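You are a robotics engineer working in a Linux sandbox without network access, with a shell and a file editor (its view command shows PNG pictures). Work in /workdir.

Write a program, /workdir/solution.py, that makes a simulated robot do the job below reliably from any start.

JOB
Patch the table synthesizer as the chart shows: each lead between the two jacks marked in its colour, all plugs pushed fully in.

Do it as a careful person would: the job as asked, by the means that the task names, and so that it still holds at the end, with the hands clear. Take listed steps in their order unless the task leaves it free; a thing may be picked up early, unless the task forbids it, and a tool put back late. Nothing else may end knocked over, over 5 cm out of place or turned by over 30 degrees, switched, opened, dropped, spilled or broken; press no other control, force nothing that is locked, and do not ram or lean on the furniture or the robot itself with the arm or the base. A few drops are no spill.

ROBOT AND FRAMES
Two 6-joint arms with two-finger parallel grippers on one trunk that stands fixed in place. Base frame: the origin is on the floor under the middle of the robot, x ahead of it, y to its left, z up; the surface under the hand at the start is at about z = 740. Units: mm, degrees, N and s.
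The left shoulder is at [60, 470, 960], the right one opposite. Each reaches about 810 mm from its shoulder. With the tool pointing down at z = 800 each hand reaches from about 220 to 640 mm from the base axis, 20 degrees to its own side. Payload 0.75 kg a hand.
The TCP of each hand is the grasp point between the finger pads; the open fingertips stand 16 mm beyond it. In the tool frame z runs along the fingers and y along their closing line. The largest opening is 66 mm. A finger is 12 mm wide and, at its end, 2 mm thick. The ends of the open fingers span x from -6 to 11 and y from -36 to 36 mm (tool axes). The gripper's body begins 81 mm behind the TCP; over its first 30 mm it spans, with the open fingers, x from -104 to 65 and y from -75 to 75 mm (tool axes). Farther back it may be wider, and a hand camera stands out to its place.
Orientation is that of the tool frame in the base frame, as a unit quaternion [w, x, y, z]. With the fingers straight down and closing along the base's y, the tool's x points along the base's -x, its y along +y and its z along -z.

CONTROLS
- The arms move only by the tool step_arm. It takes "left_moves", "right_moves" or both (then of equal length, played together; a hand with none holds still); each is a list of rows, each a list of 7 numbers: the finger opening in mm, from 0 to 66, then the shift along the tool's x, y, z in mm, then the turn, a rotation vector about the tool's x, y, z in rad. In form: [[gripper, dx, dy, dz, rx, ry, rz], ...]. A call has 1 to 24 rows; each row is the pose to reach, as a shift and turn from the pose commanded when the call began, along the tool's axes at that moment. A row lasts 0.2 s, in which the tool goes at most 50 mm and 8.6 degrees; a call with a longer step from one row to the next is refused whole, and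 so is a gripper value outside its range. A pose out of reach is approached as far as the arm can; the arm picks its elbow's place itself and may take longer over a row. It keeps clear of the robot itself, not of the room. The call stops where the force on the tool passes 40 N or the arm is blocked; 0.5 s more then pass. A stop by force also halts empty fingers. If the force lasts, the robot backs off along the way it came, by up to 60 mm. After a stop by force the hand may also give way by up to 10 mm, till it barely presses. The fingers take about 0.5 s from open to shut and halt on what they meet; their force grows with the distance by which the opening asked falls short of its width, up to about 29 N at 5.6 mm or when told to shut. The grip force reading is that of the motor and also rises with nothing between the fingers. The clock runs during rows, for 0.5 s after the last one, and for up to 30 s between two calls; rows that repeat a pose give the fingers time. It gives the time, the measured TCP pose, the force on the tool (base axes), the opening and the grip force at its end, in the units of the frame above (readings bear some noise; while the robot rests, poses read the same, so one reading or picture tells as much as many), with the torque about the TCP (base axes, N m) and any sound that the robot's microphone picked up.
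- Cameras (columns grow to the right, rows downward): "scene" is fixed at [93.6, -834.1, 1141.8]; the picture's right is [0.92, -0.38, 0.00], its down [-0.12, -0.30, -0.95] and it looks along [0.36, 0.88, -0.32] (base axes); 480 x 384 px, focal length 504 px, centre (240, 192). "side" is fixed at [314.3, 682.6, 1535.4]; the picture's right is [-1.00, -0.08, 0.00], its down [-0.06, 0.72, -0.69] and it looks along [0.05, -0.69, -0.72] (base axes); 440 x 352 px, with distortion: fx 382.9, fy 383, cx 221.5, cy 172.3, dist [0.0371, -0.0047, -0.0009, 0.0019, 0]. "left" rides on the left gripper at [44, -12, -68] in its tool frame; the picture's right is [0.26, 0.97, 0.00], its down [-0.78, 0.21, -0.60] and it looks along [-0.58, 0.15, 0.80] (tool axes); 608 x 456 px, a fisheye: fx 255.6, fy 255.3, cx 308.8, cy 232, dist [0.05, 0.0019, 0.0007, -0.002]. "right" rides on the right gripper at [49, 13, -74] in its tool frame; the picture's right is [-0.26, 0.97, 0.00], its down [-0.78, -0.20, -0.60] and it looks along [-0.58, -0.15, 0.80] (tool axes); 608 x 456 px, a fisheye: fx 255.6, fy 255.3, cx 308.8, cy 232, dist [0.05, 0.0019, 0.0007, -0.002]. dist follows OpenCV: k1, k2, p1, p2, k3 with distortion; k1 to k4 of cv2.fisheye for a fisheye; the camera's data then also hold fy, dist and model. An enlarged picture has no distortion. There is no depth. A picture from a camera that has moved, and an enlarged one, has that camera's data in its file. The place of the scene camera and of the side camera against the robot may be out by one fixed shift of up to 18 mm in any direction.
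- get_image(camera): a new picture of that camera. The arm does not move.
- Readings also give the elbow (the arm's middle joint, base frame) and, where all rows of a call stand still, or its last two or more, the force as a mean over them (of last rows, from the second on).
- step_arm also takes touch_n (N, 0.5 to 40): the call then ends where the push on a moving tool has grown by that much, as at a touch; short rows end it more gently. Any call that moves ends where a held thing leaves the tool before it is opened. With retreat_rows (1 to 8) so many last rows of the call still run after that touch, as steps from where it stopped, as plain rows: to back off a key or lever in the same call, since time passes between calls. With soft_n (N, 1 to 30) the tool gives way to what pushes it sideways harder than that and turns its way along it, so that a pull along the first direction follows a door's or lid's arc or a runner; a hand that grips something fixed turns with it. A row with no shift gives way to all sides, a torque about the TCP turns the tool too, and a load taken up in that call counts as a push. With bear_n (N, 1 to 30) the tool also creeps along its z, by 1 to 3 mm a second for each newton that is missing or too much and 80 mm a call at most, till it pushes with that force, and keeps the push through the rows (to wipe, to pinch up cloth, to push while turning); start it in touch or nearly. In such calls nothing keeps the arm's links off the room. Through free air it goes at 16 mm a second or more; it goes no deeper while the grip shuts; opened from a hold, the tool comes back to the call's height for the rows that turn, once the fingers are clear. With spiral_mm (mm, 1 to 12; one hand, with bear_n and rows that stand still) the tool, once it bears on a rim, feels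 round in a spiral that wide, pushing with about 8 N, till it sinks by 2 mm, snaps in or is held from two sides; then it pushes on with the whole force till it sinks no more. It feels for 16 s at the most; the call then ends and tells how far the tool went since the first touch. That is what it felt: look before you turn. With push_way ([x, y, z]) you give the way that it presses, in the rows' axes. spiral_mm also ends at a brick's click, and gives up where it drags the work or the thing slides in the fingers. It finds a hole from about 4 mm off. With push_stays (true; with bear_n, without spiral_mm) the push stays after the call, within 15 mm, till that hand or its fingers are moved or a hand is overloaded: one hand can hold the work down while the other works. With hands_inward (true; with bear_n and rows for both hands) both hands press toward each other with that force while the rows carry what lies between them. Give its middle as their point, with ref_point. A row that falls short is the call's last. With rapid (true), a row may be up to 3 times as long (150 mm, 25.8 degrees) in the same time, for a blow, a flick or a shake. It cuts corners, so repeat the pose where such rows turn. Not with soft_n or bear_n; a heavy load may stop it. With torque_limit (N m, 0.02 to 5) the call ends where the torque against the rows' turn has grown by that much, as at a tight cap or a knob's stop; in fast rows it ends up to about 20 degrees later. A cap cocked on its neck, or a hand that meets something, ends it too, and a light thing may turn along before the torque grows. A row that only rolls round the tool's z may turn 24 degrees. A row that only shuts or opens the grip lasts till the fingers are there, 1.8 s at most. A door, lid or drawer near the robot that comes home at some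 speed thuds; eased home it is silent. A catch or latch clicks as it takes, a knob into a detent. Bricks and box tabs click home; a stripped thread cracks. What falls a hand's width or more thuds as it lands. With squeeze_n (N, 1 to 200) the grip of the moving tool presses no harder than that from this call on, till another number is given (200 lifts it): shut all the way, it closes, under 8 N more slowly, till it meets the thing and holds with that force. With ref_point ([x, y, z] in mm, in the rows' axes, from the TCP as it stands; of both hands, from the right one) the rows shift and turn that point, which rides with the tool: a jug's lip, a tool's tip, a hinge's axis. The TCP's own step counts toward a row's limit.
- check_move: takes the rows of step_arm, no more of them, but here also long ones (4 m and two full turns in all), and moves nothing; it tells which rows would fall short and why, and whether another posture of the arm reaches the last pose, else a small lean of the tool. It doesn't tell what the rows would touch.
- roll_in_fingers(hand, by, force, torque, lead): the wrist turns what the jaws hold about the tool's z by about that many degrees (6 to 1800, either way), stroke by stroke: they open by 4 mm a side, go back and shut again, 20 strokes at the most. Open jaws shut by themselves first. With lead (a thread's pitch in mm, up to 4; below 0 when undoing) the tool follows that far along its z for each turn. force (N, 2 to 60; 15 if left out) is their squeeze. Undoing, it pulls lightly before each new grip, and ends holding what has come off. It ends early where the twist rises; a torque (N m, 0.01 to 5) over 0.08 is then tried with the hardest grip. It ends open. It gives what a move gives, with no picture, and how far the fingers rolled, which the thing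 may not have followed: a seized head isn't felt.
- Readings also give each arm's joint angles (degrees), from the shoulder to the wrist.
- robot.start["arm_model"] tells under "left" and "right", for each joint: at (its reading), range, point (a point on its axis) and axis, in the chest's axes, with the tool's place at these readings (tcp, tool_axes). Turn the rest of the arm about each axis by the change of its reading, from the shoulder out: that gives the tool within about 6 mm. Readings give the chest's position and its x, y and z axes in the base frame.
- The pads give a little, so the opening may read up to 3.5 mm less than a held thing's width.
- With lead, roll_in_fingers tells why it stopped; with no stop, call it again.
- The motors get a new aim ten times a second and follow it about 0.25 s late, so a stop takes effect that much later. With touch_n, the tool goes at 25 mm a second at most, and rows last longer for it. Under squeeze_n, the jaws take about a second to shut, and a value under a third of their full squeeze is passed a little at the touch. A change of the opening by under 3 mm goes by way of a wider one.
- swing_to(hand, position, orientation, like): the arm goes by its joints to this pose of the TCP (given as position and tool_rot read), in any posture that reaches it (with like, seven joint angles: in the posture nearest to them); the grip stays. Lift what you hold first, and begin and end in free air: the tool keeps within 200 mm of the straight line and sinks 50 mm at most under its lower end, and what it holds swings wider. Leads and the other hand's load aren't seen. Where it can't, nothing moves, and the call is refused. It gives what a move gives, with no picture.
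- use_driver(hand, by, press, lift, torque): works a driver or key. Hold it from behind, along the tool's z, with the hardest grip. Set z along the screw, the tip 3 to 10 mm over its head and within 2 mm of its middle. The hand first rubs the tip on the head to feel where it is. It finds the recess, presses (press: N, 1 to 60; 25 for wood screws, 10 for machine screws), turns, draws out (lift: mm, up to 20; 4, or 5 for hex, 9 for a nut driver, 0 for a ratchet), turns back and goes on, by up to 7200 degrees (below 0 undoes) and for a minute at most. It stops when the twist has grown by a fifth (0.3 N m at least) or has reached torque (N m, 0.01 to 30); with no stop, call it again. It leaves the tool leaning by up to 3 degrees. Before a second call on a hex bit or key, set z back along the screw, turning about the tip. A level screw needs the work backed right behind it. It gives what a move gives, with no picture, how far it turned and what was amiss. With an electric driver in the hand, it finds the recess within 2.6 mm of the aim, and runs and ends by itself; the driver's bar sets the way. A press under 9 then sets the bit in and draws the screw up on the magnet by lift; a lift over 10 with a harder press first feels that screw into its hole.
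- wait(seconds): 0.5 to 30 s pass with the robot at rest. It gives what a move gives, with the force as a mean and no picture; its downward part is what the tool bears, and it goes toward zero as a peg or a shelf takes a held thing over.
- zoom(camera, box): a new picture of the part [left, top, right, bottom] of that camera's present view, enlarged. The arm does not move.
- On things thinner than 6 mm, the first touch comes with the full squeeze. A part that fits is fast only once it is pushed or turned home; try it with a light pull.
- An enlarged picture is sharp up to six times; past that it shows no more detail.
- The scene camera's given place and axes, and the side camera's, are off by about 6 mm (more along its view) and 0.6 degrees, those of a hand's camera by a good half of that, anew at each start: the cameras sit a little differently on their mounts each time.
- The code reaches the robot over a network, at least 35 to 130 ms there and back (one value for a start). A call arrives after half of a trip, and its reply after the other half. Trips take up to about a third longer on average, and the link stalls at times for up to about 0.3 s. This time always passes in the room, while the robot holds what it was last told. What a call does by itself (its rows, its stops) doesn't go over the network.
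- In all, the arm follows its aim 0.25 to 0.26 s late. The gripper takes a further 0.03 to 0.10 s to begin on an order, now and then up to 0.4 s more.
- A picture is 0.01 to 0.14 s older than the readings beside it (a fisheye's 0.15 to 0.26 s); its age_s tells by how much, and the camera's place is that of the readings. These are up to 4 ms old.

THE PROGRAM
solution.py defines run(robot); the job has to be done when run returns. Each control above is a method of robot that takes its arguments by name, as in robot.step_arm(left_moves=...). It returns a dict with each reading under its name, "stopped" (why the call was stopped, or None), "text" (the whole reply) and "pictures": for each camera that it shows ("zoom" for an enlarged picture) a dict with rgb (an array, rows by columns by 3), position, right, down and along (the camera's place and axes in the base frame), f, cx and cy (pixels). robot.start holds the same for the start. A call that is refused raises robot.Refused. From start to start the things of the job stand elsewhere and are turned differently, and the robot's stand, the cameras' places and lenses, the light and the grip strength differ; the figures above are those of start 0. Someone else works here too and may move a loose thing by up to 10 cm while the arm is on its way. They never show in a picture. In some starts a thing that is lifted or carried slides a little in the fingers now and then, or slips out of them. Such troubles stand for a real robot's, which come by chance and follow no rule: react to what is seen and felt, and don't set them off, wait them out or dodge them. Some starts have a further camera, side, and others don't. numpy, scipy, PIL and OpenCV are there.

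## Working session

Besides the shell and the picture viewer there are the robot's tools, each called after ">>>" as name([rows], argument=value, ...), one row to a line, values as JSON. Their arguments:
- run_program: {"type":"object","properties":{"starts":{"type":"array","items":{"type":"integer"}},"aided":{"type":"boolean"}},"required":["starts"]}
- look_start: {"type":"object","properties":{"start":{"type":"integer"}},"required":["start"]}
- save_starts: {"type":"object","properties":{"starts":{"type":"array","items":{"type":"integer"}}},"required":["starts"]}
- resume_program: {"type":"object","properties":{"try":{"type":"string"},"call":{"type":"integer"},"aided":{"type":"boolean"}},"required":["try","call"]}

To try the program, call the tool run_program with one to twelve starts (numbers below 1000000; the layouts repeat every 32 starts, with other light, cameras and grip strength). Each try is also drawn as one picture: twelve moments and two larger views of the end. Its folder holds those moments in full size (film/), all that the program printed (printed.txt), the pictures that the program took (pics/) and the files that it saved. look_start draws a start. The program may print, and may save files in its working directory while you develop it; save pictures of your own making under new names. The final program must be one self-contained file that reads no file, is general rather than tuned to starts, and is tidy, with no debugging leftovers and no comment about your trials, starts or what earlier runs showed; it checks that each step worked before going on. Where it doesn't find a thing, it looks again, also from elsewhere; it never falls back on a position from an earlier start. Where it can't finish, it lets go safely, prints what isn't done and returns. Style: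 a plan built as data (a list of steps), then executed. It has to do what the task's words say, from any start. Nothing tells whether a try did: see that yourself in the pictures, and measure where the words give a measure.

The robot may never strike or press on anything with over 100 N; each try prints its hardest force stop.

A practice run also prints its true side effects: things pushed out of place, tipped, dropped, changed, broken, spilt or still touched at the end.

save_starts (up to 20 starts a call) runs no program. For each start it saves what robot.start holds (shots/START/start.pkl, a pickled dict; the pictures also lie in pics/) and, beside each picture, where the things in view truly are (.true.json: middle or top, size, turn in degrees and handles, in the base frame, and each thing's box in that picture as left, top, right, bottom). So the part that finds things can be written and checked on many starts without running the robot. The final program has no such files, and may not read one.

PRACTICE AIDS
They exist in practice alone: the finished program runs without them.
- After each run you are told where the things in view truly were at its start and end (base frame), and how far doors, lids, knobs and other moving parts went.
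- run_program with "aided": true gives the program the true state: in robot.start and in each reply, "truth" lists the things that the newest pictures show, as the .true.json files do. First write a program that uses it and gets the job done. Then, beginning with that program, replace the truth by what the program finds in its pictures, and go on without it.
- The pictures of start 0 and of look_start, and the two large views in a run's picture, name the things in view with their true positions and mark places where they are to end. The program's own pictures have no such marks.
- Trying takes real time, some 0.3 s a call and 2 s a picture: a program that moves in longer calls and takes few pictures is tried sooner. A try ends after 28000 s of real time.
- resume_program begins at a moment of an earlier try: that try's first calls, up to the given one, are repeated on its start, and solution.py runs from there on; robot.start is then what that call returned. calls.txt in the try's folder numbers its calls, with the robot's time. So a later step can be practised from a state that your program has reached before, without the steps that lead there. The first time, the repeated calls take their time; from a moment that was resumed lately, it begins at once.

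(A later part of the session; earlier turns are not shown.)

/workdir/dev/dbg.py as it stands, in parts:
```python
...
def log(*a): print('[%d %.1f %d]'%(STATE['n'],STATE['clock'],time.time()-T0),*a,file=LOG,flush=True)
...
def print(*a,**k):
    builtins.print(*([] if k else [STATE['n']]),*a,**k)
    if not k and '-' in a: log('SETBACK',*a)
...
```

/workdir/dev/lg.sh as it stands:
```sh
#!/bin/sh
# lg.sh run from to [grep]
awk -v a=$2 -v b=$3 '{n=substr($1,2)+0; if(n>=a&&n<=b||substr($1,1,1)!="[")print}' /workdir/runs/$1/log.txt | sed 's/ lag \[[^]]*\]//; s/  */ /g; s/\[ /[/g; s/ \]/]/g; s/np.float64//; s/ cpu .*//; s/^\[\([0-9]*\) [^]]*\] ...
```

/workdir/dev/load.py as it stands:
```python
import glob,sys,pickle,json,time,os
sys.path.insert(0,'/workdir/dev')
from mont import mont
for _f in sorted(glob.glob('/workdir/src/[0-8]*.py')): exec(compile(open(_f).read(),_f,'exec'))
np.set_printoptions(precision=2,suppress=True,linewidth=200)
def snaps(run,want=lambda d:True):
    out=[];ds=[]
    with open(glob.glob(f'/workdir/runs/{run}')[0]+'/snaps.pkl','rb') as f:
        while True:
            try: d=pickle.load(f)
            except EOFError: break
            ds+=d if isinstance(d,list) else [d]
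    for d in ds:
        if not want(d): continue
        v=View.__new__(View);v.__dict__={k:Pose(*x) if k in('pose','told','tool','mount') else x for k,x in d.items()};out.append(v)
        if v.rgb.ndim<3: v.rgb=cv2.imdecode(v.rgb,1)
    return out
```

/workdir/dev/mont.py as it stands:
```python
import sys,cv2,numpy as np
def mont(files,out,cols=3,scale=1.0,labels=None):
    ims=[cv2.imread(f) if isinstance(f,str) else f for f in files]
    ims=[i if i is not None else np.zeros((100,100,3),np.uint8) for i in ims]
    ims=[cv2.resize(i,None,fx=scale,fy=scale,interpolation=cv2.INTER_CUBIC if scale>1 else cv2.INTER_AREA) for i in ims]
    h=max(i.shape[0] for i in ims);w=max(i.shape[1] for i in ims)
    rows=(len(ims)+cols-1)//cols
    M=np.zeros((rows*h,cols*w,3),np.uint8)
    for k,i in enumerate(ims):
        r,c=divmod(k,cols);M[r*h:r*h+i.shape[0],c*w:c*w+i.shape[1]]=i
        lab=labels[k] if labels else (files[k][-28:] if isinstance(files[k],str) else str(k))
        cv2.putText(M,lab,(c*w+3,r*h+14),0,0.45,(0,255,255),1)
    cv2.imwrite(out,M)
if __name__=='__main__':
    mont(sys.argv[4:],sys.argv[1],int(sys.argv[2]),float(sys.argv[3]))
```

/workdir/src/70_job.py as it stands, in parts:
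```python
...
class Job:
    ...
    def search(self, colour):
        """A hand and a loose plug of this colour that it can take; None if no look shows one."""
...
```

View /workdir/view/a.png

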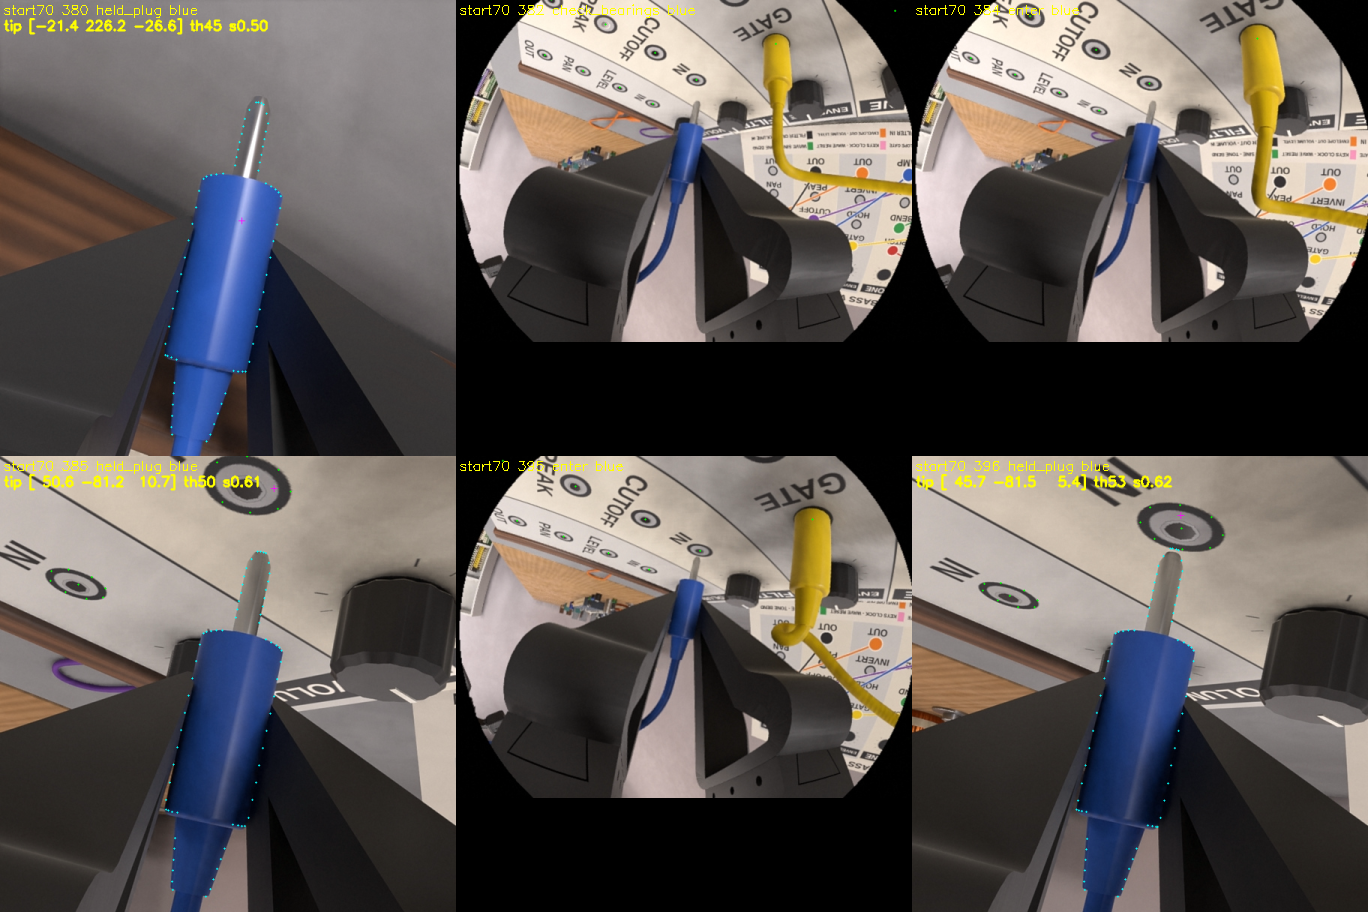

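```bash
cd /workdir/dev && cat > st_strain.py <<'E'
from load import *
import re
rows=[]
for d in sorted(glob.glob('/workdir/runs/02*')):
    calls={}
    with open(d+'/calls.pkl','rb') as f:
        while True:
            try: c=pickle.load(f);calls[c['n']]=c
            except Exception: break
    L=open(d+'/log.txt').read().split('\n');cur=None
    for i,l in enumerate(L):
        if '>> seat' in l or '>> hand_over' in l: cur=None
        if '<< ease_in' in l:
            n=int(l[1:].split()[0])
            if cur is None:
                cur=[float(re.search(r'strain (\S+)',L[i-1])[1]),d.split('/')[-1],n,calls[n]['hand'],np.degrees(calls[n]['q']).round(),re.search(r'th\d+.*\]\]',l)[0],''];rows.append(cur)
            cur[-1]+='T' if 'True' in l else 'F'
rows.sort(key=lambda r:r[4][2])
for r in rows[:22]: print(*r)
print()
rows.sort(key=lambda r:-r[0])
for r in rows[:22]: print(*r)
print(len(rows))
for r in rows:
    if r[-1].count('F')>1: print(*r)
E
python3 st_strain.py
```

```text
inf 029_start343 434 left [ 43.  69.  26.  19.  49. -28.] th40 s0.54), -66, [ 48. -84.   0.]] FF
1.1 021_start23 381 left [47. 66. 34.  2. 40. -3.] th41 s0.63), -54, [ 48. -84.   0.]] T
0.0 028_start314 72 right [-58.  64.  35.  26.  56. -62.] th38 s0.60), 12, [48. 28.  0.]] T
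0.0 029_start343 509 left [ 54.  64.  35. -32.  65.  65.] th35 s0.57), 0, [ 16. -28.   0.]] T
0.0 021_start7 102 right [-62.  64.  36.  32.  54. -56.] th38 s0.59), 24, [16. 28.  0.]] T
0.0 026_start8 321 right [-65.  64.  36.  21.  47. -35.] th36 s0.61), 36, [-16.  84.   0.]] T
0.0 028_start306 75 right [-50.  64.  36.  20.  47. -42.] th38 s0.58), 12, [48. 28.  0.]] T
0.0 020_start70 208 left [ 52.  64.  37. -32.  52.  56.] th41 s0.49), -12, [ 48. -28.   0.]] T
0.0 020_start75 223 left [ 52.  63.  37. -30.  46.  40.] th37 s0.59), -30, [ 48. -28.   0.]] T
0.0 022_start162 401 left [ 58.  64.  37. -34.  47.  44.] th41 s0.62), -30, [ 48. -84.   0.]] T
0.0 026_start228 195 left [ 52.  64.  37. -31.  53.  56.] th40 s0.63), -6, [ 48. -28.   0.]] T
0.0 026_start236 109 right [-56.  63.  37.  10.  45. -15.] th37 s0.55), 36, [ 48. 140.   0.]] T
0.0 029_start317 166 left [ 59.  63.  37. -34.  60.  66.] th38 s0.54), -12, [16. 28.  0.]] T
0.0 029_start335 387 left [ 66.  64.  37. -39.  65.  72.] th39 s0.59), 0, [ 48. -84.   0.]] T
0.0 021_start22 451 right [-65.  62.  38.  10.  45. -16.] th37 s0.59), 60, [-48.  84.   0.]] T
0.0 021_start23 74 right [-52.  64.  38.  27.  45. -46.] th41 s0.59), 18, [48. 28.  0.]] T
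0.0 021_start23 189 left [ 52.  62.  38. -31.  56.  57.] th37 s0.58), -12, [ 48. -28.   0.]] T
0.0 022_start107 112 right [-55.  63.  38.  22.  41. -35.] th42 s0.57), 24, [16. 84.  0.]] T
0.0 026_start107 76 right [-51.  64.  38.  26.  45. -44.] th40 s0.59), 12, [48. 28.  0.]] T
0.0 026_start107 195 left [ 53.  64.  38. -38.  46.  52.] th41 s0.58), -24, [ 48. -28.   0.]] T
0.0 026_start228 340 right [-56.  63.  38.  19.  44. -41.] th40 s0.62), 36, [-16.  84.   0.]] T
0.0 026_start228 411 left [ 55.  63.  38. -22.  45.  38.] th40 s0.64), -24, [ 16. -84.   0.]] T

inf 029_start343 434 left [ 43.  69.  26.  19.  49. -28.] th40 s0.54), -66, [ 48. -84.   0.]] FF
5.6 029_start343 251 left [ 53.  28. 115. -92.  33. 124.] th49 s0.55), -12, [-48. 140.   0.]] T
2.8 026_start224 98 right [-58.  61.  49.  31.  18. -37.] th53 s0.59), 48, [ 48. 140.   0.]] T
2.3 026_start224 229 left [ 58.  25. 119. -87.  36. 125.] th47 s0.51), -6, [-48. 140.   0.]] T
2.1 021_start22 101 right [-61.  60.  53.  36.  19. -42.] th54 s0.51), 54, [16. 84.  0.]] T
1.8 021_start22 259 left [ 57.  19. 129. -86.  38. 133.] th47 s0.57), 6, [-48. 140.   0.]] T
1.6 022_start80 533 left [ 52.  22. 123. -86.  32. 124.] th45 s0.55), 6, [-48.  84.   0.]] T
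1.3 020_start75 135 left [ 47.  38.  95. -85.  28. 108.] th48 s0.57), -12, [ 48. 140.   0.]] T
1.1 021_start23 381 left [47. 66. 34.  2. 40. -3.] th41 s0.63), -54, [ 48. -84.   0.]] T
1.1 026_start235 282 left [ 58.  31. 108. -85.  34. 117.] th47 s0.56), -12, [-48. 140.   0.]] T
1.0 029_start301 270 left [ 58.  24. 124. -85.  42. 135.] th50 s0.56), 6, [-48. 140.   0.]] T
0.7 022_start28 230 left [ 63.  26. 117. -84.  34. 120.] th48 s0.58), -12, [-48. 140.   0.]] T
0.6 029_start70 392 left [ 45.  62.  45.  25.  22. -30.] th51 s0.62), -60, [ 48. -84.   0.]] FFFFF
0.6 028_start310 93 right [-61.  61.  49.  26.  23. -33.] th52 s0.59), 54, [16. 84.  0.]] T
0.5 027_start235 403 left [ 59.  59.  55. -52.  23.  58.] th51 s0.64), -42, [-16. -84.   0.]] T
0.4 029_start335 97 right [-65.  65.  39.  40.  34. -47.] th50 s0.54), 42, [ 48. 140.   0.]] T
0.3 027_start235 265 left [ 58.  31. 107. -83.  34. 114.] th46 s0.60), -12, [-48. 140.   0.]] T
0.3 028_start317 686 right [ -57.   30.  109.   82.   30. -112.] th45 s0.66), 6, [-48. -28.   0.]] T
0.3 026_start240 101 left [ 37.  29. 110. -82.  28. 113.] th45 s0.61), 12, [ 48. 140.   0.]] T
0.2 028_start313 96 right [-64.  61.  49.  35.  24. -43.] th51 s0.65), 42, [16. 84.  0.]] T
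0.2 028_start306 629 right [-41.  37.  92.  68.  24. -95.] th47 s0.44), 0, [  16. -140.    0.]] T
0.2 026_start240 129 left [ 47.  35. 100. -82.  28. 109.] th48 s0.60), 0, [48. 28.  0.]] T
1119
inf 029_start343 434 left [ 43.  69.  26.  19.  49. -28.] th40 s0.54), -66, [ 48. -84.   0.]] FF
0.6 029_start70 392 left [ 45.  62.  45.  25.  22. -30.] th51 s0.62), -60, [ 48. -84.   0.]] FFFFF
0.0 021_start3 164 left [ 47.  59.  48.   4.  27. -11.] th46 s0.61), -60, [ 48. -28.   0.]] FFFFTT
0.0 020_start70 882 right [-26.  54.  55. -48.  60.  82.] th40 s0.40), 90, [ 48. -84.   0.]] FFFTT
0.0 021_start26 297 right [-63.  56.  57.  52.  46. -89.] th51 s0.49), 12, [16. 28.  0.]] FFT
0.0 020_start75 1064 right [-46.  49.  66.  41.  41. -71.] th40 s0.49), -6, [ 48. -84.   0.]] TFFFFF
0.0 021_start3 258 left [ 53.  44.  76. -45.  39.  70.] th39 s0.53), -18, [16. 84.  0.]] FFT
0.0 026_start236 198 right [-49.  41.  84.  54.  29. -75.] th42 s0.46), 6, [ 48. -28.   0.]] FFT
```

```bash
cd /workdir/dev && sed -i 's/^rows.sort(key=lambda r:r\[4\]\[2\])/rows.sort(key=lambda r:-abs(int(r[5].split(",")[1])))/; s/rows\[:22\]: print(\*r)$/rows[:34]: print(*r)/' st_strain.py && python3 st_strain.py | head -34;  W=200 sh lg.sh 029_start343 418 452 | grep -v bearings | sed 's/array//' | head -50
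```

```text
0.0 020_start70 882 right [-26.  54.  55. -48.  60.  82.] th40 s0.40), 90, [ 48. -84.   0.]] FFFTT
0.0 020_start70 986 right [-25.  51.  64. -56.  51.  86.] th45 s0.59), 84, [ 48. -84.   0.]] T
0.0 028_start301 628 left [ 44.  34.  95.  54.  29. -83.] th39 s0.63), -84, [-48. -28.   0.]] T
0.0 028_start301 689 right [-45.  35.  95. -57.  28.  86.] th41 s0.65), 84, [-48. -84.   0.]] T
0.0 028_start301 658 right [-35.  38.  89. -56.  27.  83.] th42 s0.62), 72, [  48. -140.    0.]] T
0.0 028_start308 880 right [-26.  22. 119. -76.  29. 108.] th40 s0.68), 72, [-48. -84.   0.]] T
0.1 029_start301 504 right [-42.  40.  85. -47.  25.  68.] th41 s0.60), 72, [ 16. -84.   0.]] T
0.0 020_start75 756 right [-33.  35.  96. -69.  30.  96.] th45 s0.66), 66, [-48. -84.   0.]] T
0.0 026_start235 897 right [-35.  36.  93. -56.  28.  80.] th40 s0.61), 66, [-48. -84.   0.]] T
0.0 028_start308 597 right [-23.  33.  97. -54.  33.  81.] th37 s0.57), 66, [ 48. -84.   0.]] T
inf 029_start343 434 left [ 43.  69.  26.  19.  49. -28.] th40 s0.54), -66, [ 48. -84.   0.]] FF
0.0 020_start75 701 right [-25.  45.  73. -43.  39.  71.] th39 s0.67), 60, [  48. -140.    0.]] T
0.0 020_start98 388 right [-55.  61.  45. -20.  26.  21.] th48 s0.43), 60, [ 16. 140.   0.]] T
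0.0 021_start130 1139 right [-24.  34.  99. -68.  41. 108.] th44 s0.58), 60, [ 16. -84.   0.]] TTT
0.0 021_start22 451 right [-65.  62.  38.  10.  45. -16.] th37 s0.59), 60, [-48.  84.   0.]] T
0.0 021_start3 164 left [ 47.  59.  48.   4.  27. -11.] th46 s0.61), -60, [ 48. -28.   0.]] FFFFTT
0.0 021_start7 333 right [-61.  63.  41.   5.  36.  -7.] th42 s0.62), 60, [-16.  84.   0.]] T
0.0 026_start235 543 right [-31.  50.  65. -37.  37.  57.] th39 s0.61), 60, [ 48. -84.   0.]] T
0.0 026_start235 864 right [-25.  45.  78. -57.  33.  82.] th44 s0.61), 60, [  48. -140.    0.]] T
0.0 027_start263 455 right [-63.  59.  48.   8.  34. -11.] th41 s0.61), 60, [-48.  84.   0.]] FTT
0.0 028_start308 847 right [-16.  28. 107. -69.  30.  99.] th41 s0.63), 60, [  48. -140.    0.]] T
0.0 028_start311 401 left [ 46.  62.  46.  12.  27. -19.] th47 s0.52), -60, [ 48. -84.   0.]] TT
0.0 029_start294 618 right [-32.  40.  84. -54.  26.  67.] th42 s0.68), 60, [ 16. -84.   0.]] T
0.0 029_start294 647 right [-51.  52.  60. -18.  30.  18.] th39 s0.58), 60, [-48.  84.   0.]] T
0.0 029_start301 535 right [-62.  57.  50.   3.  33.  -4.] th39 s0.51), 60, [-48.  84.   0.]] T
0.0 029_start317 658 right [-19.  29. 109. -72.  31. 110.] th44 s0.59), 60, [  16. -140.    0.]] T
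0.6 029_start70 392 left [ 45.  62.  45.  25.  22. -30.] th51 s0.62), -60, [ 48. -84.   0.]] FFFFF
0.0 021_start18 647 right [-25.  39.  90. -69.  28.  90.] th45 s0.59), 54, [  16. -140.    0.]] T
2.1 021_start22 101 right [-61.  60.  53.  36.  19. -42.] th54 s0.51), 54, [16. 84.  0.]] T
1.1 021_start23 381 left [47. 66. 34.  2. 40. -3.] th41 s0.63), -54, [ 48. -84.   0.]] T
0.0 021_start3 694 right [-22.  34.  97. -63.  30.  91.] th41 s0.60), 54, [  16. -140.    0.]] T
0.1 022_start74 272 left [ 16.  26. 112.  74.  25. -98.] th41 s0.67), -54, [ 48. 140.   0.]] T
0.0 026_start259 617 right [-22.  34.  96. -59.  30.  88.] th40 s0.65), 54, [  16. -140.    0.]] T
0.0 027_start236 168 left [50. 60. 43. -4. 42. 10.] th38 s0.61), -54, [ 48. -28.   0.]] T
418 l move [-0.8 194.3 -19.8] err [-0.8 -1.7 -2.8] [0.1 0.2 -0.2] F [5.4, -1.7, -1.5] gap 10.6 24.7 strain 0.0 {'squeeze_n': 200, 'pace': 6}
419 l move [-0.6 200.4 49.1] err [-0.5 0.3 -3.9] [0.1 0.5 -0.2] F [1.7, 0.0, -4.0] gap 10.6 25.4 strain 0.0 
419 << turn_plug [l, 11] -> None
420 << held_plug [l, Plug([5.7 0. 7.9] [0.64 0. 0.77] th40 s0.00)] -> Plug([10. -0. 9.3] [0.76 -0. 0.65] th49 s0.58)
420 >> seat [l, Plug([10. -0. 9.3] [0.76 -0. 0.65] th49 s0.58), 16, blue]
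421 l move [44.8 -70.8 60.] err [1.8 2. -3.2] [0.6 -0. 0.1] F [0.7, 1.0, 2.3] gap 10.8 25.0 strain 0.0 {'rest': 1, 'pace': 32}
422 >> find_panel [l]
423 l move [-70.1 40.6 189.2] err [-1.6 0.2 -4.8] [0.6 0.2 0.1] F [4.8, -4.8, 0.3] gap 10.6 24.8 strain 0.0 {'rest': 1}
424 << find_panel [l] -> None
425 l move [42.9 -72.6 61.5] err [-0.2 0.3 -1.8] [-0.1 0. -0.2] F [-0.3, 0.0, 2.1] gap 10.6 25.3 strain 0.0 {'rest': 1}
426 l move [52. -88.9 41.3] err [1.6 0.4 2.1] [0.1 -0.2 -0.1] F [-6.9, 6.3, 3.2] gap 10.6 24.5 strain 0.0 {'pace': 15, 'rest': 1}
428 << held_plug [l, Plug([10. -0. 9.3] [0.76 -0. 0.65] th49 s0.58)] -> Plug([11. -0.2 8.1] [0.64 0.02 0.77] th40 s0.54)
429 l move [46.9 -87.7 34.4] err [-4.5 3.6 1.5] [-0.2 -0.1 0.1] F [-5.9, 5.1, 2.1] gap 10.6 25.1 strain inf {'pace': 3}
430 l move [47.8 -87.8 29.9] err [-3.7 3.5 1.] [-0.5 -0.5 0.1] F [4.9, -5.1, 9.9] gap 10.8 24.9 strain inf {'pace': 3, 'push': ([-0., -0., -2.])}
431 l move [47.8 -87.9 29.9] err [-3.7 3.4 1.] [-0.5 -0.5 0.1] F [-3.2, 1.6, 6.3] gap 10.6 25.0 strain inf {'pace': 3, 'push': ([2.5 , -2.5 , -2.74])}
432 l move [47.7 -87.9 30.] err [-3.8 3.4 1.1] [-0.5 -0.5 0.1] F [-0.4, -0.8, 7.7] gap 10.6 24.9 strain inf {'pace': 3, 'push': ([2.5 , -2.5 , -3.75])}
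433 TEXT left hand out of reach, approached as far as the arm can: row 1 (row 1: joint 2 at its end (1 is at the shoulder); short by 4.0 mm and 1.0 degrees)
433 l move [47.7 -87.9 29.9] err [-3.8 3.4 1.] [-0.4 -0.5 0.] F [-1.2, 0.0, 7.9] gap 10.6 24.7 strain inf {'pace': 3, 'push': ([2.5 , -2.5 , -5.14])}
434 l move [47.5 -86.9 29.8] err [-4.1 4.4 0.9] [-0.5 -0.3 0.5] F [7.8, -7.9, 15.3] gap 10.8 25.2 strain inf {'pace': 3, 'push': ([2.5 , -2.5 , -7.05])}
434 << ease_in [l, Plug([11. -0.2 8.1] [0.64 0.02 0.77] th40 s0.54), -66, [48. -84. 0.]] -> False
435 l move [45.3 -84.3 34.] err [-2. 2.4 -10.7] [1.1 0.7 -0.1] F [0.0, -0.2, -1.9] gap 10.6 25.0 strain inf {'pace': 15, 'push': ([0., 0., 0.])}
436 l move [46.2 -83.1 30.2] err [-5.2 8. -7.6] [0.7 0.5 0.2] F [-5.8, 5.3, 4.5] gap 10.6 25.3 strain inf {'pace': 15, 'rest': 1}
438 << held_plug [l, Plug([11. -0.2 8.1] [0.64 0.02 0.77] th40 s0.54)] -> Plug([10.1 -0. 9.2] [0.78 0. 0.63] th51 s0.54)
439 l move [50.7 -87.3 32.4] err [0.3 1.9 -1.8] [0.7 0.2 -0.2] F [5.8, -4.2, 1.4] gap 10.6 25.8 strain 0.0 {'pace': 3}
440 l move [51.3 -89.2 30.9] err [0.8 0.2 0.6] [-0.3 0. 0.1] F [-3.4, 3.5, 10.5] gap 10.6 25.0 strain 0.0 {'pace': 3, 'push': ([-0., -0., -2.])}
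441 l move [51.2 -89.3 30.9] err [0.7 0.1 1.] [-0. -0.1 0.3] F [0.0, 0.4, 9.9] gap 10.6 25.3 strain 0.0 {'pace': 3, 'push': ([-1.22, 0.06, -2.74])}
442 l move [51.3 -89.3 30.9] err [0.8 0.1 1.] [-0.2 -0. 0.1] F [-2.1, 3.5, 10.5] gap 10.6 25.0 strain 0.0 {'pace': 3, 'push': ([-1.19, -0.08, -3.75])}
443 l move [51.3 -89.3 30.8] err [0.8 0.1 0.9] [-0.2 -0. 0.1] F [3.6, -1.1, 10.2] gap 10.6 25.1 strain 0.0 {'pace': 3, 'push': ([-1.27, 0.13, -5.14])}
444 l move [51.1 -89.3 30.8] err [0.6 0.1 1.] [-0.2 -0.1 0.3] F [4.6, -2.4, 13.0] gap 10.6 25.0 strain 0.0 {'pace': 3, 'push': ([-1.27, 0.13, -7.05])}
444 << ease_in [l, Plug([10.1 -0. 9.2] [0.78 0. 0.63] th51 s0.54), -66, [48. -84. 0.]] -> False
445 l move [49.8 -88.2 36.8] err [-1.3 1. -9.] [0.4 0.3 -0.] F [4.2, -3.9, -2.8] gap 10.6 25.0 strain 0.0 {'pace': 15, 'push': ([0., 0., 0.])}
446 l move [49. -86.9 32.3] err [-1.3 2.4 -6.9] [0.4 0.6 0.1] F [-5.8, 6.6, 4.0] gap 10.6 24.9 strain 0.0 {'pace': 15, 'rest': 1}
448 << held_plug [l, Plug([10.1 -0. 9.2] [0.78 0. 0.63] th51 s0.54)] -> Plug([10.1 0. 8.9] [0.85 0. 0.52] th59 s0.56)
448 SETBACK patch blue - the plug lies askew in the fingers
449 >> recover [blue]
450 l move [49.3 -87.9 37.5] err [0.4 -0.7 -0.9] [-0.1 -0.1 0.1] F [5.7, -4.4, -2.8] gap 10.6 25.5 strain 0.0 {'pace': 3, 'push': ([0., 0., 2.]), 'squeeze_n': 200}
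451 l move [48.6 -86.7 38.8] err [-0.3 0.4 -4.6] [0.2 0.1 0.1] F [6.9, -6.0, -2.7] gap 10.6 25.4 strain 0.0 {'pace': 3, 'push': ([0., 0., 2.]), 'squeeze_n': 200}
452 l move [52.1 -88.5 51.9] err [3. -1.3 6.9] [-0.5 -0.7 0.6] F [-0.8, 0.4, -2.5] gap 10.6 24.9 strain 0.0 {'pace': 3, 'push': ([0., 0., 6.]), 'squeeze_n': 200}
```

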